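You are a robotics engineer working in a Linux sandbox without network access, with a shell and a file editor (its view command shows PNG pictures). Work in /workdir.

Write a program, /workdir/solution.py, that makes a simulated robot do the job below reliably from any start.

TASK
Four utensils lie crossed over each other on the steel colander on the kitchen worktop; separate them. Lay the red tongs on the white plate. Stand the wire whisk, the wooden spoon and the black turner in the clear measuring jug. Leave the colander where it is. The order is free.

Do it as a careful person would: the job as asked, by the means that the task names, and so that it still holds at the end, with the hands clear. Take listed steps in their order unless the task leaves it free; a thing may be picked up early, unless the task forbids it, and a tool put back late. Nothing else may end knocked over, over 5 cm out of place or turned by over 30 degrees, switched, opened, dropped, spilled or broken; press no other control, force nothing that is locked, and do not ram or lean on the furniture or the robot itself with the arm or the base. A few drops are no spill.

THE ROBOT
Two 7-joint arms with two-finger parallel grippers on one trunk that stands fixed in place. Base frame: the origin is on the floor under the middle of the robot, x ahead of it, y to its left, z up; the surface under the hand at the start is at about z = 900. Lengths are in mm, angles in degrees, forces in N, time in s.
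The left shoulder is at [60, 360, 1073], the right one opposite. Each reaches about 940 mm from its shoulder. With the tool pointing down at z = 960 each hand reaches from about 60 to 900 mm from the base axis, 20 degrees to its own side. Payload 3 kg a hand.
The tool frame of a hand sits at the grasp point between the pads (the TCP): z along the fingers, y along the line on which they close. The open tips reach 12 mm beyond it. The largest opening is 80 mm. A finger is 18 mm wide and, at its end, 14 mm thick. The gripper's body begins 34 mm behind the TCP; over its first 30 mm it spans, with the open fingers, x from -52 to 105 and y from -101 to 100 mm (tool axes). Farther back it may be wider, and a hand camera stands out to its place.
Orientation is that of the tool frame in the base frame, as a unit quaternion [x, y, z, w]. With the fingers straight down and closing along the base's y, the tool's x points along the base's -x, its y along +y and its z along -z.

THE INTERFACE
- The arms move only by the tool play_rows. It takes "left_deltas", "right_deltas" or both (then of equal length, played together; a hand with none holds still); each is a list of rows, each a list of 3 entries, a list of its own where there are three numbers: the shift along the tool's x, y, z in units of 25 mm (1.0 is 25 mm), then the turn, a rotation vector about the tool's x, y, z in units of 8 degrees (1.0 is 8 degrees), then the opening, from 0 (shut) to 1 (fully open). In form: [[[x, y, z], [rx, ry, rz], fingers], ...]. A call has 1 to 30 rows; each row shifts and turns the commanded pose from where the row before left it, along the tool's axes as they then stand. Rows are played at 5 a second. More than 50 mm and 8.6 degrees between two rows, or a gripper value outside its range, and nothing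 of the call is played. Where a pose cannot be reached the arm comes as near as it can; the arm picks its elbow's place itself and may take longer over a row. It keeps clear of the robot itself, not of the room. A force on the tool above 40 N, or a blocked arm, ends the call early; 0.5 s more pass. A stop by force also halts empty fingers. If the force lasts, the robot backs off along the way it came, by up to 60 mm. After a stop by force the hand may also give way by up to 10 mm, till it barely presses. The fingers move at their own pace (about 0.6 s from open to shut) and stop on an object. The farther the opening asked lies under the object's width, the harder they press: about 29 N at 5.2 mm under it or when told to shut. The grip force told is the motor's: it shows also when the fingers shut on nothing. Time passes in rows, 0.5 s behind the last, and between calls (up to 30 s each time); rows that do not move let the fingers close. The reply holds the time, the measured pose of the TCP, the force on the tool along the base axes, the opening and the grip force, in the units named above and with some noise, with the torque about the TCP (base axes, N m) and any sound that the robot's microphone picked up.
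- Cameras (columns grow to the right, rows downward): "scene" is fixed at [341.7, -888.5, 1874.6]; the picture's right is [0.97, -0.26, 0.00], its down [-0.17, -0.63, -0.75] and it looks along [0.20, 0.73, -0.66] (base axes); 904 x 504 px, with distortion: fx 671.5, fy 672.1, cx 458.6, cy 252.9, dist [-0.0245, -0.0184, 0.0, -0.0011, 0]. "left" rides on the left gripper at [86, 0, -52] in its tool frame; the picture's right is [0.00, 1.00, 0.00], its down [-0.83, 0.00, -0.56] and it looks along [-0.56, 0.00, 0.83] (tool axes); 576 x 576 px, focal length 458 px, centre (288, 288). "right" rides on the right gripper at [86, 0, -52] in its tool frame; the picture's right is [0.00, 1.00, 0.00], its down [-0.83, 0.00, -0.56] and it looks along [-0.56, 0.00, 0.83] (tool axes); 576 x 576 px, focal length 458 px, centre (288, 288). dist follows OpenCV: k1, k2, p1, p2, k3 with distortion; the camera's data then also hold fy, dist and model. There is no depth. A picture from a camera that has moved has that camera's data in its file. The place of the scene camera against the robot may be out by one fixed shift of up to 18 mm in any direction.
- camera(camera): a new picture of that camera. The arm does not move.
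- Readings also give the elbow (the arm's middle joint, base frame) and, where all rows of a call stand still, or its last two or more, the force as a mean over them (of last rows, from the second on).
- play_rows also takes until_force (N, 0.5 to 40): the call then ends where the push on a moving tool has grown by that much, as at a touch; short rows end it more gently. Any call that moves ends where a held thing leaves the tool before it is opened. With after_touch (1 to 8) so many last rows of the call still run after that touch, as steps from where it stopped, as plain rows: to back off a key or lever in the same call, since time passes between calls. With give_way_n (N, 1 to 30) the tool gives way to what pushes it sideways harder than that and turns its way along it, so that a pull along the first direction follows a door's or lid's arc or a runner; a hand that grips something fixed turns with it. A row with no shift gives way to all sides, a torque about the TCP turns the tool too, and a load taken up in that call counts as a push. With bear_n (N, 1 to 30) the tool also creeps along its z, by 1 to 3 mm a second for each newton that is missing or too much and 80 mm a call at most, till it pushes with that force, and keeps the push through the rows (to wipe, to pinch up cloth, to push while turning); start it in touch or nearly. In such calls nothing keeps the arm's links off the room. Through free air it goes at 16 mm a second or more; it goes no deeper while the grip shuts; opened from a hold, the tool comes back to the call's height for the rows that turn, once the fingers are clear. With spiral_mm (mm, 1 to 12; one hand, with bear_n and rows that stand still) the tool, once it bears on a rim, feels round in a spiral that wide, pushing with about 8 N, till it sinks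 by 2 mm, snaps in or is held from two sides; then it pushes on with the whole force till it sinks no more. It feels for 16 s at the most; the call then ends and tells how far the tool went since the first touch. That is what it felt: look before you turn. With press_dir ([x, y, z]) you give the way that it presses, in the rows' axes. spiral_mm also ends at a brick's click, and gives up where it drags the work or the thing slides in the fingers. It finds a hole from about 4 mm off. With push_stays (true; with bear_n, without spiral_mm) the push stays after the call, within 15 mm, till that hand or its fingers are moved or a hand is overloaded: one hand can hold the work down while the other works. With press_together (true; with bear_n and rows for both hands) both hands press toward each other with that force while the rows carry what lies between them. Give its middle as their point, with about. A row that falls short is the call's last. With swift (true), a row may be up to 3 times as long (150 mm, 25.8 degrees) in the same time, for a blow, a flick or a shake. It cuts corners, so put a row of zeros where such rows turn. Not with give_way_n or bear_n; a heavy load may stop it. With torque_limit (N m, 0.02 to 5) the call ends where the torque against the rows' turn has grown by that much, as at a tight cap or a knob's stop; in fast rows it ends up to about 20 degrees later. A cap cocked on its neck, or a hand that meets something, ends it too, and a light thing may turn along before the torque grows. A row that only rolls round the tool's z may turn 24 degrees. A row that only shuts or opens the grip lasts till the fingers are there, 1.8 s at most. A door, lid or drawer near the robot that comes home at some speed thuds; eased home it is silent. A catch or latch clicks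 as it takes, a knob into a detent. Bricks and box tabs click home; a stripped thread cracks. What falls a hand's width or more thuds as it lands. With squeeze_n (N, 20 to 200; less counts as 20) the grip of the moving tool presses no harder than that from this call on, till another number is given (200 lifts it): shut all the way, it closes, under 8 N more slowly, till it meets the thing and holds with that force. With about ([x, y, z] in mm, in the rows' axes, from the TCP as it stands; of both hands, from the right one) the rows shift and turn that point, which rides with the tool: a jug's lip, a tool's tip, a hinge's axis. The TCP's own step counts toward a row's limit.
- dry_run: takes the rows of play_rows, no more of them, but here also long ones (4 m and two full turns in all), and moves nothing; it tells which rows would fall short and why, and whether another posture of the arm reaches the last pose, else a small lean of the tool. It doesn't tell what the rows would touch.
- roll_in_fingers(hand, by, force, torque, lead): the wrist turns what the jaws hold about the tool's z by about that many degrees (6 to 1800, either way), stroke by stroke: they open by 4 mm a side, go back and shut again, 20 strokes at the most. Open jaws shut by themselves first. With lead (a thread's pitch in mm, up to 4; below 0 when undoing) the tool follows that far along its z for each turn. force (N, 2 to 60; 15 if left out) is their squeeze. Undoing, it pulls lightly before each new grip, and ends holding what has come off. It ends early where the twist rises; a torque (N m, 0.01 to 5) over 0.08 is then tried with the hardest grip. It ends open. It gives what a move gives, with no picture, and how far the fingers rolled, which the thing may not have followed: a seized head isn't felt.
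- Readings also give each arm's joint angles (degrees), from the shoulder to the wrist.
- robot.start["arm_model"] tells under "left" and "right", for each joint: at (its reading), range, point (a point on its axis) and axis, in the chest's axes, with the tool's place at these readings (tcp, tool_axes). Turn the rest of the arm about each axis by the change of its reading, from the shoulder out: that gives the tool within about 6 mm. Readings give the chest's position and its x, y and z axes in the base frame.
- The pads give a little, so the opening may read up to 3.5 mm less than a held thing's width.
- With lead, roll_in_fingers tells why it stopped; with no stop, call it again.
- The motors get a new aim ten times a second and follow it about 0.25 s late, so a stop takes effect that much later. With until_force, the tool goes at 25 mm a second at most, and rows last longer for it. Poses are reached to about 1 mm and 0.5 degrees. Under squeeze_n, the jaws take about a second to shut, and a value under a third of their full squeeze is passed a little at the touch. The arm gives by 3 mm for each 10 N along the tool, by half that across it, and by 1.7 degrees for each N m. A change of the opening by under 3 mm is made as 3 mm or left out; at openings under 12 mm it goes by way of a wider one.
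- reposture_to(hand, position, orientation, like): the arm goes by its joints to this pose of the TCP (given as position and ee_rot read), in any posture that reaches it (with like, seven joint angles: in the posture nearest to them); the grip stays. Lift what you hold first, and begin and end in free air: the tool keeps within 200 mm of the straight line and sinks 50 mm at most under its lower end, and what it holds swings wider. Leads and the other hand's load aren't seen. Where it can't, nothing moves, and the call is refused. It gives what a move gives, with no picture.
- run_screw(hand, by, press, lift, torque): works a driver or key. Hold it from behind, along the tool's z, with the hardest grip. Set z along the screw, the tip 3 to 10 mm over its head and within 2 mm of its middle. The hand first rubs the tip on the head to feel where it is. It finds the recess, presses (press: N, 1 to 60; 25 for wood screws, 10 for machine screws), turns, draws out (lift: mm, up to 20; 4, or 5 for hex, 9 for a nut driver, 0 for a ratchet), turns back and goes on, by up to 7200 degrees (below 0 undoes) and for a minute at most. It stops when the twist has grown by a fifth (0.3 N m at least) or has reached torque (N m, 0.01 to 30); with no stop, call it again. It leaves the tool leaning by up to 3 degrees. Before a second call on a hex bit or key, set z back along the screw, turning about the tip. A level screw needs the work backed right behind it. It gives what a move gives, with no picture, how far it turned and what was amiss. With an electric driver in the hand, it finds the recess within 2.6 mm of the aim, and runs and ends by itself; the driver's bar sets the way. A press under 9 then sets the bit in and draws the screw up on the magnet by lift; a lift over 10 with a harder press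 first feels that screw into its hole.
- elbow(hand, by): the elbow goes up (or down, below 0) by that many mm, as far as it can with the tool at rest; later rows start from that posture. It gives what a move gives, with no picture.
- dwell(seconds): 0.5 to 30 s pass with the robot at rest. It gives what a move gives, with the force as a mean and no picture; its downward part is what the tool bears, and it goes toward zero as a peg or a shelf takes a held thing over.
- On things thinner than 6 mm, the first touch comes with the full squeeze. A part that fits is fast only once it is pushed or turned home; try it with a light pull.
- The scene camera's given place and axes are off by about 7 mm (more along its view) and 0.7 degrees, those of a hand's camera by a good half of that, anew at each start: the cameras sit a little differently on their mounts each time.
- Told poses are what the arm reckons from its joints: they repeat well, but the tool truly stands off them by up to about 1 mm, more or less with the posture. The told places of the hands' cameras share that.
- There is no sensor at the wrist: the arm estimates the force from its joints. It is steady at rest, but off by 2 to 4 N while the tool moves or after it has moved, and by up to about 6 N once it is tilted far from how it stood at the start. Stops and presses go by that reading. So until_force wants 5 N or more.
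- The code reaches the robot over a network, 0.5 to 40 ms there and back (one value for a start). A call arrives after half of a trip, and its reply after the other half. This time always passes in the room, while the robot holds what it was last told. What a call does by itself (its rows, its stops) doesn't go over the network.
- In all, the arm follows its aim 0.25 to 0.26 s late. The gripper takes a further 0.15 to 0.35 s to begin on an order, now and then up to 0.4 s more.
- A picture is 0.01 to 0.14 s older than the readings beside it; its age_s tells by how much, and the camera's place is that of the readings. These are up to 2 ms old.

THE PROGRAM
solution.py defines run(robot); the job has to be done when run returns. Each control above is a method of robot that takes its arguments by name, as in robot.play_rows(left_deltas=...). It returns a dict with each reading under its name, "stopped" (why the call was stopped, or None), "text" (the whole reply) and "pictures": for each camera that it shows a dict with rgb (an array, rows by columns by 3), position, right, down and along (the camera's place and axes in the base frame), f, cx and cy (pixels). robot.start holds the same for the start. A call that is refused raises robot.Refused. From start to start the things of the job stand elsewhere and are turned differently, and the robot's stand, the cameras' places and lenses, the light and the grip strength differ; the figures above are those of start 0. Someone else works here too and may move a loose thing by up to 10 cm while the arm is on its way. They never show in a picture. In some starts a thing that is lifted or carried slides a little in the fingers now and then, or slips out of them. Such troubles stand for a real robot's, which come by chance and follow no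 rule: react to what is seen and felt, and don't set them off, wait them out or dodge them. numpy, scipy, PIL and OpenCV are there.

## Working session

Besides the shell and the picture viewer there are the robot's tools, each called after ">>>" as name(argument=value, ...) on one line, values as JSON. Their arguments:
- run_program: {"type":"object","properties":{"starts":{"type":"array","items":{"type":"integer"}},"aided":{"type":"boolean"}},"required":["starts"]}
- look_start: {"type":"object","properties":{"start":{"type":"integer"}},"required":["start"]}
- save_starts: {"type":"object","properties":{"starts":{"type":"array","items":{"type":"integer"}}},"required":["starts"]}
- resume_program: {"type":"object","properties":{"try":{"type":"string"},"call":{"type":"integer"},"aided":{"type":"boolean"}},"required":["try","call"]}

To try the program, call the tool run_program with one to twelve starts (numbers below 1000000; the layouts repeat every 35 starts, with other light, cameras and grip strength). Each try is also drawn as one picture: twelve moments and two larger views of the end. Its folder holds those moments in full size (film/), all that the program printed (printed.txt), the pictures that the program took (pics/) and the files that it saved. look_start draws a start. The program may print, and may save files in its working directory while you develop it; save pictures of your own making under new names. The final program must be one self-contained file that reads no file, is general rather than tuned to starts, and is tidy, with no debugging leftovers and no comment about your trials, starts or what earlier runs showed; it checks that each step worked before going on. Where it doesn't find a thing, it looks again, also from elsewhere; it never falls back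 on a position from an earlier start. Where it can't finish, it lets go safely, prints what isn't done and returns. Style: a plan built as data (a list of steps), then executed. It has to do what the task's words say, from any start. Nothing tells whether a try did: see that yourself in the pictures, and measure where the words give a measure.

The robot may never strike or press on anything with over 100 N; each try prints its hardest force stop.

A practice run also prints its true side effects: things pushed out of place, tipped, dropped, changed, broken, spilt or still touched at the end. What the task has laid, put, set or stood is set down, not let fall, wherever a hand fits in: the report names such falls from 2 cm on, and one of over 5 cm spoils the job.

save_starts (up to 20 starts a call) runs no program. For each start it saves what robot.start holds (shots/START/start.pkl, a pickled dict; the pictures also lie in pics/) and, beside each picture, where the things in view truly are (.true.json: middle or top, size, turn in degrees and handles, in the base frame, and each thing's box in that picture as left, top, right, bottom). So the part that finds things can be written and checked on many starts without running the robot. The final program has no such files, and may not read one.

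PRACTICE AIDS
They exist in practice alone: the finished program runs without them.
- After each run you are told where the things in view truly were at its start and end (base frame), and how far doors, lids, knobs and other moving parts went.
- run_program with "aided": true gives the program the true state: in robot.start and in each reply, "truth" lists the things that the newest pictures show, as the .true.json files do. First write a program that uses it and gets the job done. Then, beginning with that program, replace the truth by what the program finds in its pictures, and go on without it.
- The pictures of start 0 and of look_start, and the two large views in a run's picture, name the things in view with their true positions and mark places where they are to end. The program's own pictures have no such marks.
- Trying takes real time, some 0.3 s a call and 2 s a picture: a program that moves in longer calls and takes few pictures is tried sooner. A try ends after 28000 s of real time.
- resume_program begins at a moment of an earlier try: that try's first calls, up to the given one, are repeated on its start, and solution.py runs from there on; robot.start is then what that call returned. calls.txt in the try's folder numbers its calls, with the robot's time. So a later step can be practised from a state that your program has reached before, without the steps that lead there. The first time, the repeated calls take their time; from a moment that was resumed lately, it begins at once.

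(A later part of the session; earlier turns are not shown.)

```bash
cd /workdir; cat src/p2_things.py src/p3_world.py
```

```text
# ---------------------------------------------------------------------------------- the things

TOP = 900.0                                     # height of the worktop
WORKTOP = (-588.0, -603.0)                      # its front edge (x) and its edge at the hob (y)
# Kitchen frame: origin under the corner of the back wall and the side panel, x into the wall, y into the panel.
FURNITURE = np.array([
    [(-610, -3000, 0), (500, 0, TOP)], [(-650, -3000, 0), (500, 0, 885)],         # worktop and hob, knobs below
    [(-4, -3000, 0), (500, 1500, 3000)], [(-3000, -3000, 0), (500, -1500, 3000)],  # walls
    [(-604, -2, 0), (500, 1500, 3000)], [(-658, 18, 0), (500, 1500, 3000)],       # side panel, fridge
    [(-700, 52, 0), (-600, 98, 1300)],                                            # fridge handles
    [(-334, -3000, 1387), (500, 0, 3000)], [(-380, -3000, 1425), (500, 0, 3000)],  # cupboard and hood, microwave
    [(-450, -3000, 1650), (500, -560, 3000)], [(-3000, -3000, 0), (500, 1500, 760)]], float)
UNSEEN_THINGS = np.array([(-640, -1100, 0), (0, 0, 1100)], float)                 # shunned till they are found

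RIM_RADIUS, RIM_HEIGHT = 118.0, 1025.0          # the colander; its ears lie along its own x
COLANDER_WALL = np.array([(0, 922), (48, 922), (82, 946), (103, 980), (111, 1022), (RIM_RADIUS - 2, 1023)], float)
COLANDER_EARS = np.array([b for s in (-1, 1) for b in beads((145 * s, -26, 1021), (145 * s, 26, 1021), 5, 7)
                          + beads((120 * s, -30, 1021), (140 * s, -30, 1021), 5, 3)
                          + beads((120 * s, 30, 1021), (140 * s, 30, 1021), 5, 3)])
COLANDER_BULK = np.array([(*60 * heading(way)[:2], 975, 44) for way in np.arange(0.0, 360, 45)])
UNSEEN_PILE = np.array([(*r * heading(way)[:2], 1050, 45) for r in (50, 115, 180) for way in np.arange(0.0, 360, 20)])
JUG_FOOT, JUG_MOUTH, JUG_FLOOR, JUG_RIM = 49.5, 59.5, 905.0, 1045.0       # its handle lies along its own x
JUG_WALL = np.array([(0, JUG_FLOOR - 2), (JUG_FOOT - 1, JUG_FLOOR - 2), (JUG_MOUTH - 1, JUG_RIM - 2)])
JUG_HANDLE = np.array(beads((68, 0, 1032), (94, 0, 1028), 11, 3) + beads((96, 0, 1010), (96, 0, 935), 11, 5)
                      + [(-64, 0, 1038, 8)])
PLATE_RADIUS, PLATE_RIM = 115.0, 924.0
PLATE_WALL = np.array([(0, 906), (70, 906), (PLATE_RADIUS - 2, PLATE_RIM - 2)])
VESSELS = {"colander": (COLANDER_WALL, COLANDER_EARS), "jug": (JUG_WALL, JUG_HANDLE), "plate": (PLATE_WALL, None)}


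@dataclass
class Utensil:
    """In a utensil's frame x runs from the handle's end to the head, and z is up when it lies flat."""
    length: float
    balance: float          # where its weight acts
    slope: float            # by how much the head stands up on a flat top
    is_round: bool          # whether the fingers may come from any side
    balls: np.ndarray
    grips: list             # places for the fingers: (x, z, width)
    faces: tuple = (0,)     # the turns about x in which it can lie, as far as they differ


def tongs_balls(spread):
    arms = [b for s in (-1, 1) for z in (-5, 5) for b in beads((40, 6 * s, z), (226, s * (4 + 0.77 * spread), z), 6, 14)]
    heads = [b for s in (-1, 1) for z in (-7, 7)
             for b in beads((238, s * (4 + 0.82 * spread), z), (278, s * (4 + spread), z), 8, 4)]
    return np.array([(8, 0, 0, 9), (25, 0, -7, 10), (25, 0, 7, 10)] + arms + heads)


UTENSILS = {
    "tongs": Utensil(287, 130, 0, False, tongs_balls(28), [(x, 0, 10 + 0.21 * x) for x in range(55, 216, 10)]),
    "whisk": Utensil(
        293, 130, 4.7, True,
        np.array([(4, 0, 0, 5)] + beads((17, 0, 0), (112, 0, 0), 10.5, 9)
                 + [(x, 0, 0, r) for x, r in ((126, 9), (140, 11), (155, 14), (172, 18), (190, 22), (212, 26), (235, 29),
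                                              (252, 29), (272, 21))]),
        [(x, 0, 20) for x in range(28, 109, 10)]
        + [(x, 0, w) for x, w in ((175, 37), (190, 44), (202, 48), (215, 52), (230, 56), (240, 58), (250, 58))]),
    "spoon": Utensil(
        299, 165, 0.5, True,
        np.array(beads((6, 0, 0), (214, 0, 0), 6.5, 22)
                 + [(x, y * w, 2, 8) for x, w in ((228, 8), (243, 14), (258, 16), (274, 14), (289, 5)) for y in (-1, 0, 1)]),
        [(x, 0, 12) for x in range(21, 205, 10)] + [(258, 1, 48)]),
    "turner": Utensil(
        327, 150, 1.0, False,
        np.array([b for y in (-4, 4) for b in beads((9, y, 0), (117, y, 2), 7.5, 10)]
                 + beads((128, 0, 4), (190, 0, 6), 5, 8) + beads((199, 0, 5), (226, 0, -2), 5, 4)
                 + [(x, y * w, -5, 6) for x, w in ((238, 20), (252, 32), (270, 32), (288, 32), (305, 32), (321, 30))
                    for y in (-1, -0.5, 0, 0.5, 1)]),
        [(x, 1, 21) for x in range(22, 115, 10)] + [(x, 5, 9.5) for x in range(141, 202, 10)], (0, 180)),
}


@dataclass
class Layout:
    """Where things are known to be."""
    kitchen: np.ndarray = None
    things: dict = field(default_factory=dict)

# ---------------------------------------------------------------------------------- clearances

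FAR = 60.0                                      # gaps are not measured beyond this
LINK_RADII = np.array([b[3] for link in LINK_BALLS for b in link], float)
LINK_OF_BALL = np.array([i for i, link in enumerate(LINK_BALLS) for _ in link])
LINK_SPARE = 6.0                                # the links keep this much more room than the hand


def ball_gap(points, balls):
    """Distance of points (..., 3) from a set of balls."""
    def exact(some):
        square = dot(some, some)[:, None] - 2 * some @ own.T + dot(own, own)
        return (np.sqrt(np.maximum(square, 0)) - balls[:, 3]).min(1)

    centre = balls[:, :3].mean(0)
    flat, own = points.reshape(-1, 3) - centre, balls[:, :3] - centre
    gap = np.linalg.norm(flat, axis=1) - (np.linalg.norm(own, axis=1) + balls[:, 3]).max()
    near = gap < FAR + 70
    gap[near] = in_batches(exact, flat[near], 1000)
    return gap.reshape(points.shape[:-1])


def vessel_gap(points, centre, wall):
    """Distance of points from a thin round vessel whose wall is given as (radius, height) corners."""
    r, z = np.hypot(points[..., 0] - centre[0], points[..., 1] - centre[1]), points[..., 2]
    gap = np.maximum(r - wall[:, 0].max(), z - wall[:, 1].max())
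    near = gap < FAR + 70
    spot = np.stack([r[near], z[near]], -1)[:, None] - wall[:-1]
    run = np.diff(wall, axis=0)
    share = np.clip(dot(spot, run) / dot(run, run), 0, 1)
    gap[near] = np.linalg.norm(spot - share[..., None] * run, axis=-1).min(1)
    return gap - 2


def free_sight(kitchen, eyes, sights):
    """At what multiple of each sight (..., 3) from its eye the furniture begins."""
    local = inverse(kitchen)
    eyes, sights = eyes @ local[:3, :3].T + local[:3, 3], sights @ local[:3, :3].T + 1e-9
    sides = (FURNITURE + [[15], [-15]] - eyes[..., None, None, :]) / sights[..., None, None, :]
    near, far = sides.min(-2).max(-1), sides.max(-2).min(-1)
    return np.where((near > 0) & (near < far), near, 9999).min(-1)


def placed(balls, at):
    return np.column_stack([apply(at, balls[:, :3]), balls[:, 3]])


@dataclass
class Obstacles:
    """What a moving arm and its load must keep clear of."""
    kitchen: np.ndarray
    vessels: list = field(default_factory=list)      # (centre, wall)
    clusters: list = field(default_factory=list)     # arrays of balls
    boxes: tuple = tuple(FURNITURE)

    def gap(self, points, radii):
        """The least gap of each set of balls (..., n, 3)."""
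        local = ((points - self.kitchen[:3, 3]) @ self.kitchen[:3, :3]).astype(np.float32)
        x, y, z = (np.ascontiguousarray(local[..., i]) for i in range(3))
        gap = np.full(points.shape[:-1], np.inf, np.float32)
        for low, high in np.array(self.boxes, np.float32):
            out = [np.maximum(np.maximum(a - v, v - b), 0) for v, a, b in zip((x, y, z), low, high)]
            np.minimum(gap, out[0] ** 2 + out[1] ** 2 + out[2] ** 2, out=gap)
        gap = np.sqrt(gap)
        for centre, wall in self.vessels:
            gap = np.minimum(gap, vessel_gap(points, centre, wall))
        for balls in self.clusters:
            gap = np.minimum(gap, ball_gap(points, balls))
        return np.minimum((gap - radii).min(-1), FAR)

    def gap_at(self, poses, balls):
        gap = in_batches(lambda some: self.gap(apply(some, balls[:, :3]), balls[:, 3]), poses.reshape(-1, 4, 4), 400)
        return gap.reshape(poses.shape[:-2])


def surroundings(layout, without=(), extra=()):
    """The obstacles of a layout, leaving out the things named."""
    obstacles = Obstacles(layout.kitchen, [], list(extra))
    for name, (wall, handles) in VESSELS.items():
        at = layout.things.get(name)
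        if at is None:
            obstacles.boxes += (UNSEEN_THINGS,)
            continue
        if name not in without:
            obstacles.vessels.append((at[:2, 3], wall))
        if handles is not None:
            obstacles.clusters.append(placed(handles, at))
    if "colander" in layout.things and layout.things.keys().isdisjoint(UTENSILS):
        obstacles.clusters.append(placed(UNSEEN_PILE, layout.things["colander"]))
    obstacles.clusters += [placed(UTENSILS[name].balls, at) for name, at in layout.things.items()
                           if name in UTENSILS and name not in without]
    return obstacles


def hand_balls(opening):
    return np.concatenate([HAND_BALLS, finger_balls(opening)])


def link_gap(arm, joints, obstacles, carried):
    """The least gap of the links from the obstacles and from the carried balls (tool frame)."""
    def least(some):
        links, tools = arm.balls(some)
        moving, far_back = LINK_OF_BALL >= 2, LINK_OF_BALL <= 4
        seen_from_tool = (links[:, far_back] - tools[:, None, :3, 3]) @ tools[:, :3, :3]
        return np.minimum(obstacles.gap(links[:, moving], LINK_RADII[moving] + LINK_SPARE),
                          (ball_gap(seen_from_tool, carried) - LINK_RADII[far_back]).min(-1))
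    return in_batches(least, np.reshape(joints, (-1, 7)), 1000).reshape(np.shape(joints)[:-1])


def full_gap(arm, joints, obstacles, carried):
    return np.minimum(link_gap(arm, joints, obstacles, carried), obstacles.gap_at(arm.tool(joints), carried))


# ---------------------------------------------------------------------------------- paths

JOINT_WEIGHT = np.array([1.0, 1.0, 0.8, 0.8, 0.5, 0.5, 0.35])
PATH_MARGIN = 22.0


def joint_distance(a, b):
    return np.linalg.norm((a - b) * JOINT_WEIGHT, axis=-1)


def joint_line(a, b):
    return np.linspace(a, b, int(joint_distance(a, b) / 0.7) + 2)


def find_path(arm, start, goal, free, rng, rounds):
    """Corners of a joint path on which free(joints) holds: two trees grown together, then cut short."""
    def reach(a, b):
        line = joint_line(a, b)[1:]
        good = free(line)
        return (b, True) if good.all() else (line[max(good.argmin() - 2, 0)] if good[:3].all() else None, False)

    def grow(tree, target, longest):
        near = int(joint_distance(np.array([node for node, _ in tree]), target).argmin())
        share = min(1.0, longest / max(joint_distance(tree[near][0], target), 1e-6))
        node, whole = reach(tree[near][0], tree[near][0] + share * (target - tree[near][0]))
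        if node is not None:
            tree.append((node, near))
        return node, whole and share == 1

    def branch(tree):
        nodes, i = [], len(tree) - 1
        while i >= 0:
            nodes.append(tree[i][0])
            i = tree[i][1]
        return nodes

    if reach(start, goal)[1]:
        return [start, goal]
    trees = [(start, -1)], [(goal, -1)]
    for k in range(rounds):
        spread = rng.uniform(4, 15 + 50 * k / rounds) / JOINT_WEIGHT
        targets = np.clip(start + rng.random((40, 1)) * (goal - start) + rng.normal(size=(40, 7)) * spread,
                          arm.low + 6, arm.high - 6)
        node, _ = grow(trees[k % 2], targets[free(targets).argmax()], 30)
        if node is not None and grow(trees[1 - k % 2], node, np.inf)[1]:
            break
    else:
        return None
    path = branch(trees[0])[::-1] + branch(trees[1])[1:]
    for _ in range(60):
        if len(path) < 3:
            break
        i, j = np.sort(rng.choice(len(path) - 1, 2, replace=False))
        a, b = (path[n] + rng.random() * (path[n + 1] - path[n]) for n in (i, j))
        if reach(a, b)[1]:
            path[i + 1:j + 1] = [a, b]
    corners = [path[0]]
    while len(path) > 1:
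        path = path[next((j for j in range(len(path) - 1, 1, -1) if reach(path[0], path[j])[1]), 1):]
        corners.append(path[0])
    return corners


def safe_path(arm, start, goal, obstacles, carried, rng, weight=None):
    """A joint path that keeps clear wherever its ends allow, and the point weight (tool frame) over the worktop."""
    def room(joints):
        gap = full_gap(arm, joints, obstacles, carried)
        if weight is None:
            return gap
        inside = apply(inverse(obstacles.kitchen) @ arm.tool(joints), weight)[..., 0, 0] - WORKTOP[0]
        return np.minimum(gap, inside / 2)

    ends = np.array([start, goal])
    at_ends = room(ends) - 1.5
    for growth, rounds in ((2.0, 150), (0.7, 300), (0.0, 500)):
        def free(joints):
            wanted = (at_ends + growth * joint_distance(joints[:, None], ends)).min(1)
            return room(joints) > np.minimum(wanted, PATH_MARGIN)
        path = find_path(arm, start, goal, free, rng, rounds)
        if path:
            return path
    return None
```

```bash
cd /workdir; cat src/p4_plan.py
```

```text
# ---------------------------------------------------------------------------------- choosing grasps and places

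APPROACH = 50.0             # straight run of the hand along its fingers, to and from a utensil
FINGER_PLAY = 24.0          # how much wider than the utensil the fingers open
LINK_MARGIN = 4.0
STANDING_GRIP = 185.0       # held at least this far from its handle's end, a utensil reaches the jug's floor
REGRASP_COST = 5.0
DOWNWARD = np.diag([-1.0, 1.0, -1.0])


@dataclass
class Grasp:
    in_hand: np.ndarray     # the utensil's pose in the tool frame
    width: float
    cost: float = 0.0
    kind: tuple = ()        # grasps of one kind allow much the same places

    @property
    def opening(self):
        return min(4 * np.ceil((self.width + FINGER_PLAY) / 4), 80.0)

    @property
    def along(self):
        return inverse(self.in_hand)[0, 3]


@dataclass
class Visit:
    """A straight way in, a grasp or release at tool, and a straight way out."""
    hand: str
    grasp: Grasp
    at: np.ndarray          # the utensil's pose
    entry: np.ndarray       # joints at which the way in begins
    tool: np.ndarray
    leave: np.ndarray       # tool pose at which the way out ends
    exit: np.ndarray        # joints there
    cost: float


@dataclass
class Places:
    """Poses at which a utensil may be let go, with their costs; it is lowered onto them by rise."""
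    where: str
    centre: np.ndarray      # where that vessel stood when they were chosen
    poses: np.ndarray
    cost: np.ndarray
    rise: float


@dataclass
class Route:
    pick: Visit
    place: Visit
    places: Places
    cost: float


def held_balls(name, grasp):
    return placed(tongs_balls(8) if name == "tongs" else UTENSILS[name].balls, grasp.in_hand)


def backed(tools, distance):
    return shifted(tools, -distance * tools[..., :3, 2])


def shortfall(gap, enough):
    """0 for a gap that is enough, rising to 1 for none."""
    return np.clip(1 - gap / enough, 0, None) ** 2


def cheapest(group, cost):
    """The index of the cheapest entry in each group."""
    order = np.lexsort((cost, group))
    return order[np.unique(group[order], return_index=True)[1]]


@cache
def grasps_of(name):
    """Every way to close the fingers across the utensil without the hand's body meeting it."""
    utensil, found = UTENSILS[name], []
    for x, z, width in utensil.grips:
        flat = not utensil.is_round or (name == "spoon" and width > 20)
        rolls = np.arange(-50, 51, 10) if flat else np.arange(-80, 81, 10)
        face, pitch, roll, flip, shallow = grid(utensil.faces, np.arange(-60, 61, 10), rolls, (0, 180),
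                                                (0, 3, 5, 6.5) if width < 35 else (0, 2.5))
        rotation = turn("XY", face + roll, pitch) @ DOWNWARD @ turn("z", flip)
        in_hand = inverse(pose([x, 0, z] - shallow[:, None] * rotation[:, :, 2], rotation))
        body = (ball_gap(apply(in_hand, utensil.balls[:, :3]), HAND_BALLS) - utensil.balls[:, 3]).min(1)
        cost = (((x - utensil.balance) / 100) ** 2 + (pitch / 65) ** 2 + (shallow / 5) ** 2
                + (roll / (25 if flat else 60)) ** 2 + shortfall(body, 10) + 2 * (flat and utensil.is_round))
        found += [Grasp(in_hand[i], width, cost[i], (x // 25, face[i], pitch[i], flip[i], roll[i] // 20 * flat))
                  for i in np.flatnonzero(body > 1)]
    return found


def work_postures(arm, tools, entries, leaves, obstacles, carried):
    """Postures in which the arm can run entry - tool - leave: (index, entry joints, exit joints, cost)."""
    index, joints = arm.postures(tools, step=4.0, slack=6.0)
    gap = link_gap(arm, joints, obstacles, carried)
    slack, ends = arm.slack(joints), np.stack([joints, joints])
    for side, targets in enumerate((entries, leaves)):
        for share in (0.5, 1.0):
            good = gap > LINK_MARGIN
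            index, joints, gap, slack, ends = index[good], joints[good], gap[good], slack[good], ends[:, good]
            target = shifted(tools[index], share * (targets[index, :3, 3] - tools[index, :3, 3]))
            q, there = arm.follow(ends[side], target)
            smooth = there & (np.abs(q - ends[side]).max(1) < 25) & (q[:, 3] > 32) & (arm.slack(q) > 4)
            gap = np.where(smooth, np.minimum(gap, link_gap(arm, q, obstacles, carried)), 0)
            slack, ends[side] = np.minimum(slack, arm.slack(q)), q
    cost = 2 * shortfall(gap, 36) + 1.5 * shortfall(slack, 30) + 1.5 * shortfall(joints[:, 3] - 27, 30)
    cost += 0.7 * shortfall(np.abs(joints[:, 5]), 20) + shortfall(100 - np.abs(joints[:, 0]), 40)
    good = gap > LINK_MARGIN
    return index[good], ends[0, good], ends[1, good], cost[good]


def grasping_gap(tools, grasps, squeezes, obstacles):
    """The hand's least gap as it comes in and shuts.  The fingertips may all but touch the worktop."""
    obstacles = replace(obstacles, kitchen=shifted(obstacles.kitchen, -5 * UP))
    gap = np.where(apply(tools, finger_balls(40)[:, :3])[..., 2].min(1) < TOP + 3, 0.0, FAR)
    sizes = np.array([(grasp.opening, 10 if squeezes else grasp.width - 4) for grasp in grasps]).reshape(-1, 2)
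    for opening, shut in np.unique(sizes, axis=0):
        fingers = np.concatenate([finger_balls(width) for width in np.arange(shut, opening, 16)])
        stages = [(hand_balls(opening), distance) for distance in (0, 12, 25, APPROACH)] + [(fingers, 0)]
        for balls, distance in stages:
            some = np.flatnonzero((sizes == (opening, shut)).all(1) & (gap > 0))
            gap[some] = np.minimum(gap[some], obstacles.gap_at(backed(tools[some], distance), balls) - distance / 10)
    return gap


def pick_options(arm, name, at, obstacles, enough=40, least=0.0):
    """Visits that take the utensil, at least so far from its end; the best of each kind, cheapest first."""
    grasps = [g for g in grasps_of(name) if g.kind[0] * 25 + 25 > least and g.along >= least - 6]
    tools = at @ inverse(np.array([g.in_hand for g in grasps]))
    wrist = backed(tools, TOOL_LENGTH)[:, :3, 3]
    chosen = np.flatnonzero((tools[:, 2, 2] < -0.1) & (np.linalg.norm(wrist - arm.shoulder, axis=1) < 810)
                            & (obstacles.gap(backed(tools, TOOL_LENGTH + 38)[:, None, :3, 3], 52) > LINK_MARGIN))
    gap = grasping_gap(tools[chosen], [grasps[i] for i in chosen], name == "tongs", obstacles)
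    chosen, gap = chosen[gap > 2], gap[gap > 2]
    cost = np.array([grasps[i].cost for i in chosen]) + 5 * shortfall(gap, 10)
    inward = unit((arm.shoulder - at[:3, 3]) * [1, 1, 0])
    best, waiting = {}, list(np.argsort(cost))
    while waiting and len(best) < enough:
        batch, waiting = np.array(waiting[:120]), waiting[120:]
        some = tools[chosen[batch]]
        leaves = shifted(some, 42 * UP + 10 * inward)
        index, entry, out, strain = work_postures(arm, some, backed(some, APPROACH), leaves, obstacles, HAND_BALLS)
        for i in cheapest(index, strain):
            grasp, total = grasps[chosen[batch[index[i]]]], cost[batch[index[i]]] + strain[i]
            if grasp.kind not in best or total < best[grasp.kind].cost:
                best[grasp.kind] = Visit(arm.hand, grasp, at, entry[i], some[index[i]], leaves[index[i]], out[i], total)
        waiting = [i for i in waiting if grasps[chosen[i]].kind not in best or cost[i] + 0.3 < best[grasps[chosen[i]].kind].cost]
    return sorted(best.values(), key=lambda v: v.cost)


def headroom(arm, joints, obstacles, carried):
    """The tool pose to which the hand can rise in a straight line, drawing in toward the shoulder if it must."""
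    tool = arm.tool(joints)
    inward = unit((arm.shoulder - tool[:3, 3]) * [1, 1, 0])
    ways, joints = UP + np.outer((0, 0.3, 0.6, 1.0), inward), np.tile(joints, (4, 1))
    going = np.ones(4, bool)
    least = min(full_gap(arm, joints[:1], obstacles, carried)[0] - 2, 12)
    best = tool
    for height in range(10, 81, 10):
        targets = shifted(np.tile(tool, (4, 1, 1)), height * ways)
        joints, there = arm.follow(joints, targets)
        going &= there & (joints[:, 3] > 32) & (arm.slack(joints) > 4) & (full_gap(arm, joints, obstacles, carried) > least)
        if going.any():
            best = targets[going.argmax()]
    return best


def resting(name, poses, height):
    """The poses, raised or lowered till the utensil's lowest point is at that height."""
    balls = UTENSILS[name].balls
    lowest = poses[..., 2, 3] + (poses[..., 2, :3] @ balls[:, :3].T - balls[:, 3]).min(-1)
    return shifted(poses, (height - lowest)[..., None] * UP)


@cache
def leaning_poses(name):
    """Poses in a jug at the origin: the handle's end on the floor, the shaft just short of the rim."""
    balls = UTENSILS[name].balls
    spin, lane, lean, foot = grid(np.arange(0, 360, 30), np.arange(-33, 34, 11), np.arange(12, 37), np.arange(-42, 13, 2))
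    keep = (np.hypot(foot + np.tan(np.radians(lean)) * (JUG_RIM - JUG_FLOOR), lane) - JUG_MOUTH + 18) ** 2 < 18 ** 2
    spin, lane, lean, foot = (a[keep & (np.hypot(foot, lane) < JUG_FOOT - 5)] for a in (spin, lane, lean, foot))
    poses = resting(name, pose(np.stack([foot, lane, 0 * foot], -1), turn("YX", lean - 90, spin)), JUG_FLOOR + 2)
    gaps = vessel_gap(apply(poses, balls[:, :3]), (0, 0), JUG_WALL[1:]) - balls[:, 3]
    good = np.flatnonzero(gaps.min(1) > 2.5)
    rim_gap = gaps[:, balls[:, 0] > 100].min(1)
    cost = ((35 - lean) / 14) ** 2 + (rim_gap / 12) ** 2 + 0.5 * shortfall(gaps.min(1), 7)
    best = good[cheapest((spin * 1000 + lane * 10 + (foot > -15))[good], cost[good])]
    return poses[best], cost[best]


def settled(name, jug, ways):
    """How a utensil comes to rest in the jug when it leans these ways."""
    return resting(name, pose(jug[:3, 3] - 40 * heading(ways), turn("ZY", ways, 34 - 90)), JUG_FLOOR)


def lean_way(jug, poses):
    """The bearing at which leaning utensils cross the jug's rim."""
    at_rim = poses[..., :3, 3] + poses[..., :3, 0] * ((JUG_RIM - poses[..., 2, 3]) / poses[..., 2, 0])[..., None]
    return np.degrees(np.arctan2(at_rim[..., 1] - jug[1, 3], at_rim[..., 0] - jug[0, 3]))


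def clear_places(where, name, poses, cost, rise, layout, room):
    """Keep the places onto which the utensil can be lowered without meeting other things."""
    obstacles, gap = surroundings(layout, (name, where)), np.full(len(poses), FAR)
    for height in np.linspace(0, rise, 9):
        some = gap > room / 16
        gap[some] = np.minimum(gap[some], obstacles.gap_at(shifted(poses[some], height * UP), UTENSILS[name].balls))
    good = gap > room / 16
    return Places(where, layout.things[where][:3, 3], poses[good], (cost + 3 * shortfall(gap, room))[good], rise)


def jug_places(name, layout, hindrance):
    """hindrance(ways): what leaning those ways costs the work still to come."""
    poses, cost = leaning_poses(name)
    ways = pose(layout.things["jug"][:3, 3], turn("z", np.arange(0, 360, 15)))
    poses, cost = (ways[:, None] @ poses).reshape(-1, 4, 4), np.tile(cost, len(ways))
    cost = cost + hindrance(lean_way(layout.things["jug"], poses))
    return clear_places("jug", name, poses, cost, JUG_RIM - JUG_FLOOR + 20, layout, 14)


def plate_places(layout):
    """The tongs lying across the plate, their middle over its middle."""
    way, along, across, roll = grid(np.arange(0, 360, 10), (-18, 0, 18), (-18, 0, 18), (-30, -15, 0, 15, 30))
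    poses = (pose(layout.things["plate"][:3, 3] + (PLATE_RIM + 16) * UP, turn("z", way))
             @ pose(np.stack([along - UTENSILS["tongs"].length / 2, across, 0 * way], -1), turn("x", roll)))
    cost = (along ** 2 + across ** 2) / 600 + (roll / 20) ** 2
    return clear_places("plate", "tongs", poses, cost, 70, layout, 20)


def spare_places(name, layout, arms):
    """Free spots to lay a utensil down for a new grasp, best with its head toward a shoulder at a handy distance."""
    utensil = UTENSILS[name]
    spins = np.arange(-90, 91, 30) if name == "whisk" else np.arange(-40, 41, 20)
    x, y, way, face, spin, drop = grid(np.arange(-500, -99, 50), np.arange(-1000, -99, 50), np.arange(0, 360, 20),
                                       utensil.faces, spins, (4, 11))
    local = pose(np.stack([x, y, 0 * x], -1), turn("ZYX", way, -utensil.slope, face + spin)) @ pose((-utensil.length / 2, 0, 0))
    ends = apply(local, np.array([(0, 0, 0), (utensil.length, 0, 0)]))
    on_hob = (ends[..., 1] < WORKTOP[1] - 30).all(1) & (ends[..., 1] > -1070).all(1)
    good = (ends[..., 0] > WORKTOP[0] + 50).all(1) & (on_hob | (ends[..., 1] > WORKTOP[1] + 30).all(1))
    poses = resting(name, layout.kitchen @ local[good], TOP + drop[good])
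    neck = apply(poses, np.array([(200.0, 0, 0)]))[:, 0]
    reach = [(neck - arm.shoulder) * [1, 1, 0] for arm in arms]
    cost = np.min([((np.linalg.norm(r, axis=1) - 620) / 130) ** 2 + (angle_between(-r, poses[:, :3, 0]) / 50) ** 2
                   for r in reach], 0) + (0.5 * on_hob + (spin / 35) ** 2 * (name != "whisk") + drop / 20)[good]
    obstacles = surroundings(layout, (name,))
    for height in (110, 240):       # room for the hand and the wrist that will take it again
        cost += 6 * shortfall(obstacles.gap((neck + height * (UP + poses[:, :3, 0] / 2))[:, None], 45), 60)
    poses, cost = poses[cost < 8], cost[cost < 8]
    over_plate = np.array([(*layout.things["plate"][:2, 3], TOP + 55, PLATE_RADIUS - 10)])
    good = surroundings(layout, (name,), [over_plate]).gap_at(shifted(poses, 45 * UP), utensil.balls) > 30
    return Places("spare spot", None, poses[good], cost[good], 70)


def place_options(arm, name, grasp, places, obstacles, start, most=40):
    """Visits that set the held utensil down, cheapest first, counting the way from the joints start."""
    tools = places.poses @ inverse(grasp.in_hand)
    outward = unit((tools[:, :3, 3] - arm.shoulder) * [1, 1, 0])
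    wrist = backed(tools, TOOL_LENGTH)[:, :3, 3]
    swing = np.arccos(np.clip(((arm.tool(start)[:3, :3] * tools[:, :3, :3]).sum((1, 2)) - 1) / 2, -1, 1))
    chosen = np.flatnonzero((tools[:, 2, 2] < 0.2) & (dot(tools[:, :3, 2], outward) > -0.6)
                            & (np.linalg.norm(wrist - arm.shoulder, axis=1) < 810))
    chosen = chosen[obstacles.gap(wrist[chosen, None], 55) > LINK_MARGIN]
    chosen = chosen[np.argsort((places.cost + 0.4 * swing)[chosen])[:900]]
    balls, gap = hand_balls(grasp.opening), np.full(len(chosen), FAR)
    spare = 0 if places.where == "spare spot" else 3
    for back, up in ((0, 0), (0.5, 0), (1, 0), (0, 0.2), (0, 0.4), (0, 0.7), (0, 1)):
        moved = shifted(backed(tools[chosen], back * APPROACH), up * places.rise * UP)
        gap = np.minimum(gap, obstacles.gap_at(moved, balls) - 4 * (back + up > 0))
        chosen, gap = chosen[gap > spare], gap[gap > spare]
    cost = places.cost[chosen] + (2.5 * shortfall(gap, 22) if spare else shortfall(gap, 6))
    order = np.argsort(cost + 0.4 * swing[chosen])
    load, visits = np.concatenate([HAND_BALLS, held_balls(name, grasp)]), []
    for first in range(0, len(order), most):
        batch = order[first:first + most]
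        if visits and cost[batch].min() + 1.5 > min(v.cost for v in visits):
            break
        some = tools[chosen[batch]]
        leaves = backed(some, APPROACH)
        index, entry, out, strain = work_postures(arm, some, shifted(some, places.rise * UP), leaves, obstacles, load)
        total = cost[batch][index] + strain + joint_distance(entry, start) / 80
        visits += [Visit(arm.hand, grasp, places.poses[chosen[batch[index[i]]]], entry[i], some[index[i]], leaves[index[i]],
                         out[i], total[i]) for i in cheapest(index, total)]
    return sorted(visits, key=lambda v: v.cost)


def hindrance_for(name, layout, arms, later):
    """The cost of standing this utensil a given way, for taking the later ones afterwards."""
    ways = np.arange(0, 360, 15.0)
    standing = apply(settled(name, layout.things["jug"], ways), UTENSILS[name].balls[:, :3])
    radii = UTENSILS[name].balls[:, 3]
    cost = np.zeros(len(ways))
    for other in later:
        obstacles, options = surroundings(layout, (name, other)), []
        for arm in arms.values():
            for least, extra in ((STANDING_GRIP, 0), (0, REGRASP_COST / 2)):
                for visit in pick_options(arm, other, layout.things[other], obstacles, 15, least):
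                    links, tools = arm.balls(np.array([visit.entry, visit.exit]))
                    body = [np.column_stack([part, LINK_RADII + LINK_SPARE]) for part in links]
                    body += [placed(hand_balls(50), tool) for tool in (*tools, visit.tool)]
                    gap = (ball_gap(standing, np.concatenate(body)) - radii).min(1)
                    options.append(visit.cost + extra + 8 * shortfall(np.maximum(gap, -10), 45))
        if options:
            best = np.min(options, 0)
            cost += best - best.min()
    outward = layout.things["jug"][:3, 3] * [1, 1, 0] - (arms["left"].shoulder + arms["right"].shoulder) * [0.5, 0.5, 0]
    toward_robot = np.maximum(angle_between(heading(ways), outward) - 60, 0)
    cost += any(other != "tongs" for other in later) * (toward_robot / 60) ** 2
    return lambda way: np.interp(way, ways, cost, period=360)


def pairings(arms, name, picks, places, obstacles, budget=14):
    """Routes from the most promising picks to the places, cheapest first."""
    found = []
    for count, pick in enumerate(sorted(picks, key=lambda v: v.cost)):
        if count >= (budget if found else 4 * budget) or (found and pick.cost + 1 > min(r.cost for r in found)):
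            break
        found += [Route(pick, place, places, pick.cost + place.cost)
                  for place in place_options(arms[pick.hand], name, pick.grasp, places, obstacles, pick.exit)[:2]]
    return sorted(found, key=lambda route: route.cost)


def goal_places(name, layout, arms, later):
    if name == "tongs":
        return plate_places(layout)
    return jug_places(name, layout, hindrance_for(name, layout, arms, later))


def transfers(arms, name, layout, goal, may_regrasp):
    """Routes that take the utensil to its goal, or else to a spare spot, cheapest first."""
    obstacles, at = surroundings(layout, (name,)), layout.things[name]
    least = STANDING_GRIP if goal.where == "jug" else 0.0
    picks = [v for arm in arms.values() for v in pick_options(arm, name, at, obstacles, least=least)]
    found = pairings(arms, name, picks, goal, obstacles)
    if not found or (may_regrasp and found[0].cost > goal.cost.min() + REGRASP_COST + 2):
        spots = spare_places(name, layout, arms.values())
        picks = [v for arm in arms.values() for v in pick_options(arm, name, at, obstacles, 15)]
        found += [replace(route, cost=route.cost + REGRASP_COST + goal.cost.min(initial=0))
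                  for route in pairings(arms, name, picks, spots, obstacles, 6)]
    return sorted(found, key=lambda route: route.cost)


# ---------------------------------------------------------------------------------- choosing where to look from

def hidden(eyes, points, balls, kitchen):
    """Which points (n, 3) the balls and the furniture hide from each eye (m, 3): (m, n)."""
    sight = points - eyes[:, None]
    to_ball = balls[:, :3] - eyes[:, None]
    length = np.linalg.norm(sight, axis=-1)[..., None]
    along = sight @ np.swapaxes(to_ball, 1, 2) / length
    behind = (dot(to_ball, to_ball)[:, None] - along ** 2 < balls[:, 3] ** 2) & (along > 0) & (along < length - 8)
    return behind.any(-1) | (free_sight(kitchen, eyes[:, None], sight) < 1)


def look_postures(arm, mount, points, blockers, liking, obstacles, start):
    """Postures in which the hand's camera shows the points, best first.  liking(sights) is the cost of a direction."""
    middle = (points.min(0) + points.max(0)) / 2
    way, height, distance = grid(np.arange(0, 360, 15), np.arange(20, 81, 12), np.arange(280, 701, 60))
    facing = turn("ZY", way, 90 + height)
    eyes = middle - distance[:, None] * facing[:, :, 2]
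    unseen = in_batches(lambda some: hidden(some, points, blockers, obstacles.kitchen), eyes, 100)
    cost = distance / 130 + liking(facing[:, :, 2]) + 10 * unseen.mean(1)
    near = (np.linalg.norm(eyes - arm.shoulder, axis=1) < 850) & (obstacles.gap(eyes[:, None], 25) > 40)
    index, roll = grid(np.flatnonzero(near), np.arange(0, 360, 20))
    cameras = pose(eyes[index], facing[index] @ turn("z", roll) @ turn("x", -4))
    seen = apply(inverse(cameras), points)
    right, down = np.abs(seen[..., 0] / seen[..., 2]), seen[..., 1] / seen[..., 2]
    cut_off = (np.maximum(right, np.abs(down)) > 0.58) | ((right > 0.35) & (down > 0.27))      # or behind a finger
    cost, tools = cost[index] + 14 * cut_off.mean(1), cameras @ inverse(mount)
    order, found = np.argsort(cost), []
    for first in range(0, len(order), 300):
        batch = order[first:first + 300]
        if found and cost[batch[0]] + 0.6 > min(found)[0]:
            break
        batch = batch[obstacles.gap_at(tools[batch], HAND_BALLS) > 35]
        index, joints = arm.postures(tools[batch], step=15.0, slack=10.0)
        gap = full_gap(arm, joints, obstacles, hand_balls(80))
        total = cost[batch][index] + joint_distance(joints, start) / 90 + 4 * shortfall(gap, FAR) + 99 * (gap < 25)
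        found += [(total[i], tuple(joints[i])) for i in cheapest(index, total) if gap[i] >= 25]
    return [np.array(joints) for _, joints in sorted(found)]
```

```bash
cd /workdir; cat src/p5_rig.py src/p6_views.py
```

```text
# ---------------------------------------------------------------------------------- driving the robot

class Rig:
    """The robot: its latest readings, and moves that report what went wrong."""

    def __init__(self, robot):
        self.robot, self.now = robot, robot.start
        self.arms = {hand: Arm(hand, robot.start) for hand in HANDS}
        self.asked = {hand: 80.0 for hand in HANDS}         # the opening that each hand is told to keep
        self.mounts = {}                                    # the pose of each camera on what carries it
        for name in CAMERAS:
            picture = robot.start["pictures"][name]
            axes = np.column_stack([picture["right"], picture["down"], picture["along"]])
            self.mounts[name] = inverse(self.carrier(name)) @ pose(picture["position"], axes)

    def joints(self, hand):
        return np.array(self.now[hand + "_joint angles"], float)

    def tool(self, hand):
        return pose(self.now[hand + "_position"], Rotation.from_quat(self.now[hand + "_ee_rot"]).as_matrix())

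    def carrier(self, camera):
        return self.tool(camera) if camera in HANDS else pose()

    def camera(self, name):
        return self.carrier(name) @ self.mounts[name]

    def width(self, hand):
        return self.now[hand + "_grip_width"]

    def body(self, hand, joints=None, opening=80.0, spare=25.0):
        """Balls round a whole arm, with some room to spare."""
        links, tool = self.arms[hand].balls(self.joints(hand) if joints is None else joints)
        return np.concatenate([np.column_stack([links, LINK_RADII]), placed(hand_balls(opening), tool)]) + [0, 0, 0, spare]

    def play(self, hand, rows, **options):
        for first in range(0, len(rows), 30):
            self.now = self.robot.play_rows(**{hand + "_deltas": rows[first:first + 30]}, **options)
            if self.now["stopped"]:
                break
        return self.now["stopped"]

    def glide(self, hand, target, speed=70.0, **options):
        """Move the tool in a straight line; gives the reason if it was stopped on the way."""
        start = self.tool(hand)
        shift = target[:3, 3] - start[:3, 3]
        twist = Rotation.from_matrix(start[:3, :3].T @ target[:3, :3]).as_rotvec()
        count = int(max(np.linalg.norm(shift) * 5 / speed, np.degrees(np.linalg.norm(twist)) / 5)) + 1
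        rows = [[(Rotation.from_rotvec(-twist * i / count).apply(shift @ start[:3, :3]) / count / 25).tolist(),
                 (np.degrees(twist) / count / 8).tolist(), self.asked[hand] / 80] for i in range(count)]
        return self.play(hand, rows, **options)

    def fingers(self, hand, *openings):
        self.asked[hand] = openings[-1]
        self.play(hand, [[[0, 0, 0], [0, 0, 0], w / 80] for w in (*openings, openings[-1])])

    def swing(self, hand, corners, stride):
        """Follow a joint path; gives the reason if it was stopped on the way."""
        for a, b in zip(corners, corners[1:]):
            for joints in np.linspace(a, b, int(joint_distance(a, b) / stride) + 2)[1:]:
                tool = self.arms[hand].tool(joints)
                self.now = self.robot.reposture_to(
                    hand=hand, position=tool[:3, 3].tolist(), like=joints.tolist(),
                    orientation=Rotation.from_matrix(tool[:3, :3]).as_quat().tolist())
                if self.now["stopped"]:
                    return self.now["stopped"]
        return None

# ---------------------------------------------------------------------------------- outlines

def trace(corners, reach=0.0, weight=1.0, step=14.0):
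    """A line through corners (x, y, z, three half axes, angle), cut into short pieces.

    A corner is that point of its ellipsoid which, to the eye, stands out farthest at that angle from the shape's axis.
    Colours are compared reach mm to either side of the line.  The thing lies on the line's right.
    """
    corners = np.array([(*corner, 0, 0, 0, 0)[:7] for corner in corners], float)
    change = np.diff(corners, axis=0)
    counts = np.maximum(np.linalg.norm(change[:, :3], axis=1) / step, np.abs(change[:, 6]) / 24)
    rows = np.concatenate([np.linspace(a, b, max(round(count), 1), endpoint=False)
                           for a, b, count in zip(corners, corners[1:], counts)] + [corners[-1:]])
    return np.column_stack([rows, np.full(len(rows), reach), weight * (np.arange(len(rows)) < len(rows) - 1)])


def both_sides(corners, *options, **more):
    """A line, and its mirror image about the shape's axis."""
    line = trace(corners, *options, **more)
    back = line[::-1] * [1, -1, 1, 1, 1, 1, -1, 1, 1]
    back[:, 8] = line[:, 8]
    return np.concatenate([line, back])


def arc(radius, height, count, *options, start=180, end=0):
    return both_sides(radius * heading(np.linspace(start, end, count + 1)) + height * UP, *options, step=np.inf)


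@dataclass
class Tint:
    """A colour in hues, how much it varies, and how small a step toward it counts in full."""
    colour: tuple
    spread: tuple
    step: float = 1.0
    strict: float = 0.5     # what it costs if the thing is not of this colour


class Shape:
    """How a thing looks.  freedom: the shifts and turns, in its own frame, that move its outline by about 1 mm."""

    def __init__(self, tint, freedom, *lines, axis=(1, 0, 0)):
        rows = np.concatenate(lines).astype(np.float32)
        self.tint, self.freedom, self.axis = tint, np.array(freedom, float), np.array(axis, np.float32)
        self.centres, self.radii, self.angles = rows[:, :3], rows[:, 3:6], np.radians(rows[:, 6:7])
        self.reach, self.weights = rows[:-1, 7], rows[:-1, 8] / rows[:, 8].sum()
        side = np.where(self.radii.any(1), rows[:, 6], rows[:, 1] - rows[:, 1].mean())
        self.sides = np.column_stack([side[:-1] + side[1:] > 0, side[:-1] + side[1:] <= 0]).astype(np.float32)
        self.middle = (self.centres.min(0) + self.centres.max(0)) / 2

    def seen_from(self, eyes):
        """The corners as each eye sees them, and how squarely it does."""
        sight = unit(self.centres - eyes[:, None])
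        lengthwise = sight @ self.axis
        way = (np.cos(self.angles) * (self.axis - lengthwise[..., None] * sight)
               + np.sin(self.angles) * (sight @ np.cross(self.axis, np.eye(3, dtype=np.float32))))
        square = np.where(self.radii.any(1), np.minimum(4 * (1 - lengthwise ** 2), 1), 1)
        return self.centres + self.radii * unit(self.radii * way), square


def tongs_shape(spread):
    def arm(x, side, *rest):
        return (x, side * (4.0 + spread * (x - 18) / 255), 0, *rest)

    lines = [both_sides([(13, 0, 0, 8, 8, 3, 180), (13, 0, 0, 8, 8, 3, 120)], 1.5)]
    for s in (-1, 1):
        for sense in (1, -1):
            lines += [trace([arm(x, s, *radii, sense * angle) for x, *radii, angle in corners][::sense], reach, step=21)
                      for reach, corners in (
                          (2, [(44, 0, 2.5, 9.5, 90), (190, 0, 2, 9.5, 90)]), (0, [(191, 0, 1.5, 7, 90), (232, 0, 1.5, 6, 90)]),
                          (2.5, [(259, 28, 4, 15, angle) for angle in (130, 105, 90, 75, 50, 0)]))]
    return Shape(Tint((-1.35, 1.2, 0.72), (0.6, 0.3, 0.35)), (1.4, 1, 1, 1.5, 0.5, 0.5), *lines)


def balloon(share, weight):
    return both_sides([(x, 0, 0, long * share ** 0.3, share * r, share * r, angle) for x, long, r, angle in (
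        (130, 0, 5.5, 90), (152, 0, 10, 90), (180, 0, 18, 90), (204, 0, 24, 90), (230, 53, 27, 93), (230, 53, 27, 78),
        (230, 53, 27, 60), (230, 53, 27, 36))], 0, weight)


BLACK = Tint((-1.7, 0.08, 0.1), (0.5, 0.22, 0.25))
PAD_LINES = ([(2.5, 40, 12.3), (6, 40, 12.2), (8.5, 49.5, 10.5), (8.5, 49.6, -4.8)], [(8.5, 49.6, -4.8), (8.5, 40.2, -4.8)],
             [(-7.9, 40, 5.9), (-7.7, 40, 9.1), (-5.6, 40, 11.6), (-1.6, 40, 12.2)],
             [(8.5, 48.3, -5), (-8.4, 48.2, -5), (-8.4, 40.1, -4.8), (-8.1, 40, 1.5)])
PADS = Shape(BLACK, (1, 1, 1, 0, 0, 0), *[both_sides(line, reach, step=2.2) for line, reach in zip(PAD_LINES, (0.8, 0, 0.8, 0.8))])
SHUT_TONGS = tongs_shape(1)
SHAPES = {
    "kitchen": Shape(Tint((-0.65, 0.21, 0.6), (0.7, 0.25, 0.25)), (1, 1, 0, 0, 0, 0.2), trace(
        [(9, 3, TOP), (9, WORKTOP[1], TOP), (*WORKTOP, TOP), (WORKTOP[0], 3, TOP), (9, 3, TOP)], 14, step=35)),
    "plate": Shape(Tint((-0.3, 0.03, 0.06), (0.5, 0.25, 0.22)), (1, 1, 0, 0, 0, 0), arc(114, PLATE_RIM - 3, 24, 9)),
    "colander": Shape(
        Tint((-0.9, 0.08, 0.12), (1.2, 0.25, 0.25), strict=0.2), (1, 1, 0, 0, 0, 0.7),
        arc(119.5, 1024, 24, 5), arc(113, 1024, 20, 0, 0.7),
        *[both_sides([(s * x, y, 1022) for x, y in ((120, 30), (136, 29), (144, 24), (146, 14), (146, 0))], step=8)
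          for s in (-1, 1)], axis=UP),
    "jug": Shape(
        Tint((-0.4, 0.0, 0.0), (2.0, 0.3, 0.3), step=0.3, strict=0), (1, 1, 0, 0, 0, 1.2),
        arc(59, JUG_RIM, 15, 4, start=140), both_sides([(-72, 0, 1044), (-69, 8, 1044), (-46, 37, 1045)], 4, step=10),
        arc(48, TOP + 3, 12, 4), both_sides([(0, 0, 908, 50, 50, 0, 90), (0, 0, 1030, 58, 58, 0, 90)], 4),
        both_sides([(62, 10, 1039), (82, 10, 1037), (94, 10, 1022), (96, 9, 930)], 0, 0.7), axis=UP),
    "tongs": tongs_shape(27),
    "whisk": Shape(
        Tint((-0.35, 0.04, 0.06), (0.9, 0.25, 0.22), strict=0.3), (1.4, 1, 1, 0, 0.5, 0.5),
        both_sides([(11, 0, 0, 1, 10, 10, 180), (11, 0, 0, 1, 10, 10, 90), (117, 0, 0, 0, 10, 10, 90)], 3, step=10),
        both_sides([(117, 0, 0, 5, 10, 10, 90), (117, 0, 0, 5, 10, 10, 45)], 2), balloon(1, 1), balloon(0.55, 0.4)),
    "spoon": Shape(
        Tint((-0.8, 0.42, 0.6), (0.7, 0.2, 0.3), step=0.5), (1.4, 1, 1, 3, 0.5, 0.5),
        both_sides([(5, 0, 0, 5, 6.3, 6.3, 180), (5, 0, 0, 5, 6.3, 6.3, 90), (214, 0, 0, 0, 6.3, 6.3, 90)], 3),
        both_sides([(258, 0, 1.5, 41, 24, 5, angle) for angle in (145, 125, 110, 97, 84, 70, 52, 28, 0)], 3)),
    "turner": Shape(
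        BLACK, (1.4, 1, 1, 2, 0.5, 0.5),
        both_sides([(10, 0, 0, 12, 12, 6, 180), (10, 0, 0, 12, 12, 6, 90), (55, 0, 1, 0, 11.5, 7, 90), (119, 0, 2, 0, 9, 6, 90)], 3),
        both_sides([(123, 0, 3.5, 0, 4.7, 2.5, 90), (160, 0, 5, 0, 4.7, 2.5, 90), (192, 0, 3, 0, 4.7, 2.5, 90),
                    (220, 0, -3, 0, 4.7, 2.5, 90)], 2),
        both_sides([(224, 7, -7), (228, 20, -7), (248, 32, -6), (270, 36, -5), (316, 37, -2), (325, 28, -2), (325, 0, -2)], 3)),
}


# ---------------------------------------------------------------------------------- pictures

def blurred(image, sigma):
    return cv2.GaussianBlur(image, (0, 0), sigma)


def sample(image, spots):
    """The image's values at spots (n, m), given as column + 1j * row; 0 outside."""
    spots = np.ascontiguousarray(spots, np.complex64)
    return cv2.remap(image, spots.view(np.float32).reshape(*spots.shape, 2), None, cv2.INTER_LINEAR)


def hues(rgb):
    """Lightness, redness and yellowness, on scales that a camera's gains only shift."""
    mix = np.array([(0.3, 0.45, 0.25), (1, -1, 0), (0.5, 0.5, -1)], np.float32)
    return np.log((rgb.astype(np.float32) + 20) / 275) @ mix.T


def thin_edges(colours):
    """Edges one pixel wide, as vectors: their strength, up to 1, at twice their angle."""
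    smooth = blurred(colours, 0.8)
    run = cv2.Sobel(smooth, -1, 0, 1, scale=1 / 8) - 1j * cv2.Sobel(smooth, -1, 1, 0, scale=1 / 8)
    double = (run * run).sum(-1)
    power = np.abs(double) + 1e-9
    rows, columns = np.indices(power.shape)
    across = 1j * np.sqrt(double / power)
    crest = np.all([power >= sample(power, columns + 1j * rows + side * across) for side in (-1, 1)], 0)
    edges = 1.4 * crest * double / (power + blurred(power, 3) + 0.008 ** 2 + 6 * np.median(power))
    return np.dstack([edges.real, edges.imag]).astype(np.float32)


class View:
    """A picture without its distortion, the pose of the camera that took it, and balls round the robot as it then stood."""

    def __init__(self, name, picture, camera, robot=np.zeros((0, 4))):
        self.name, self.camera, self.robot, self.focal = name, camera, robot, picture["f"]
        self.centre = complex(picture["cx"] - 0.5, picture["cy"] - 0.5)
        rgb = np.asarray(picture["rgb"])
        if picture.get("dist") is not None:
            lens, plain = (np.array([(self.focal, 0, self.centre.real), (0, fy, self.centre.imag), (0, 0, 1)])
                           for fy in (picture.get("fy", self.focal), self.focal))
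            source = cv2.initUndistortRectifyMap(lens, np.array(picture["dist"]), None, plain, rgb.shape[1::-1], cv2.CV_32FC1)
            rgb = cv2.remap(rgb, *source, cv2.INTER_CUBIC, borderMode=cv2.BORDER_REPLICATE)
        self.rgb, self.colours, self.edges = rgb, blurred(hues(rgb), 0.7), thin_edges(hues(rgb))
        self.glare = cv2.erode((rgb.min(-1) > 248).astype(np.uint8), np.ones((9, 9), np.uint8)) > 0
        self.maps = {}

    def edges_at(self, spots, sigma):
        """The edges within about sigma pixels of the spots."""
        if sigma not in self.maps:
            wide = blurred(self.edges, sigma) * np.float32(sigma * 2.5)
            size = np.linalg.norm(wide, axis=-1, keepdims=True) + 1e-6
            self.maps[sigma] = (1000 * wide * np.tanh(size) / size).astype(np.int16)
        return sample(self.maps[sigma], spots) / np.float32(1000)

    def distance_at(self, spots, tint, sigma):
        """How far the colour at the spots is from the tint."""
        if (tint.colour, sigma) not in self.maps:
            off = (self.colours - np.float32(tint.colour)) / np.float32(tint.spread)
            self.maps[tint.colour, sigma] = cv2.convertScaleAbs(blurred(np.minimum(np.sqrt(dot(off, off)), 4), sigma / 2) * 60)
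        return sample(self.maps[tint.colour, sigma], spots) / np.float32(60)

    def project(self, seen):
        """The spots and depths of points given in the camera's frame."""
        depth = np.maximum(seen[..., 2], 1)
        return self.centre + (seen[..., 0] + 1j * seen[..., 1]) * (self.focal / depth), depth

    def cover(self, balls, kitchen):
        """For each pixel, the depth at which the furniture, the robot and these balls begin to hide things."""
        balls = np.concatenate([self.robot, balls])
        spots, depths = self.project(apply(inverse(self.camera), balls[:, :3]))
        image = np.full(self.rgb.shape[:2], 9999, np.float32)
        for i in np.argsort(-depths):
            if depths[i] > balls[i, 3] and abs(spots[i]) < 9999:
                cv2.circle(image, (round(spots[i].real), round(spots[i].imag)), round(self.focal * balls[i, 3] / depths[i]),
                           float(depths[i]), -1)
        if kitchen is not None:
            rows, columns = np.mgrid[4:image.shape[0]:8, 4:image.shape[1]:8]
            sights = np.dstack([columns - self.centre.real, rows - self.centre.imag, 0 * rows + self.focal]) / self.focal
            depths = free_sight(kitchen, self.camera[:3, 3], sights @ self.camera[:3, :3].T).astype(np.float32)
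            image = np.minimum(image, cv2.resize(depths, image.shape[::-1], interpolation=cv2.INTER_LINEAR))
        image[self.glare] = 0
        return image

    def pieces(self, shape, poses):
        """The pieces of the shape's outline at each pose: their spots, directions, depths and weights."""
        local = (inverse(self.camera) @ poses).astype(np.float32)
        corners, square = shape.seen_from(-(local[:, None, :3, 3] @ local[:, :3, :3])[:, 0])
        spots, depth = self.project(corners @ np.swapaxes(local[:, :3, :3], 1, 2) + local[:, None, :3, 3])
        run = np.diff(spots, axis=1)
        return spots[:, :-1] + run / 2, run / (np.abs(run) + 1e-6), depth[:, 1:], square[:, 1:] * shape.weights

    def evidence(self, shape, poses, tolerance, cover):
        """For each pose and each side of the outline: how well the picture bears it out, and how much of it it shows.

        Both come to 1 at most for the two sides together; what is far away counts less.
        """
        spots, run, depth, weight = self.pieces(shape, poses)
        weight *= ((sample(cover, spots) > depth) & (depth > 40)) * np.minimum(500 / depth, 1)
        sigma = 1.7 * 2 ** (min(round(np.log2(1 + (tolerance * self.focal / np.median(depth[::7]) / 1.7) ** 2)), 6) / 2)
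        edge, double = self.edges_at(spots, sigma), run * run
        edge = edge[..., 0] * double.real + edge[..., 1] * double.imag
        inward = 1j * run * np.maximum(shape.reach * self.focal / depth, np.float32(0.7 * sigma))
        inside, outside = (self.distance_at(spots + side * inward, shape.tint, sigma) for side in (1, -1))
        colour = np.tanh((outside - inside) / shape.tint.step) / 2 - shape.tint.strict * np.clip(inside - 1.3, 0, 1)
        return np.array([weight * np.where(shape.reach > 0, edge / 2 + colour, edge), weight]) @ shape.sides


def nudges(steps, pivot=np.zeros(3)):
    """Poses from steps (..., 6): a shift, and a rotation vector in degrees about the pivot."""
    rotation = Rotation.from_rotvec(steps[..., 3:].reshape(-1, 3), degrees=True).as_matrix().reshape(*steps.shape[:-1], 3, 3)
    return pose(steps[..., :3] + pivot - rotation @ pivot, rotation)


def climb(rate, spread, rng, rounds=12, count=150):
    """The step for which rate(steps) is highest, sought by drawing steps ever closer round the best."""
    middle, scatter = np.zeros(len(spread)), np.diag(spread)
    for _ in range(rounds):
        steps = middle + rng.normal(size=(count, len(scatter))) @ scatter
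        best = steps[np.argsort(-rate(steps))[:count // 7]]
        middle, scatter = best.mean(0), (best - middle) / len(best) ** 0.5
    return middle
```

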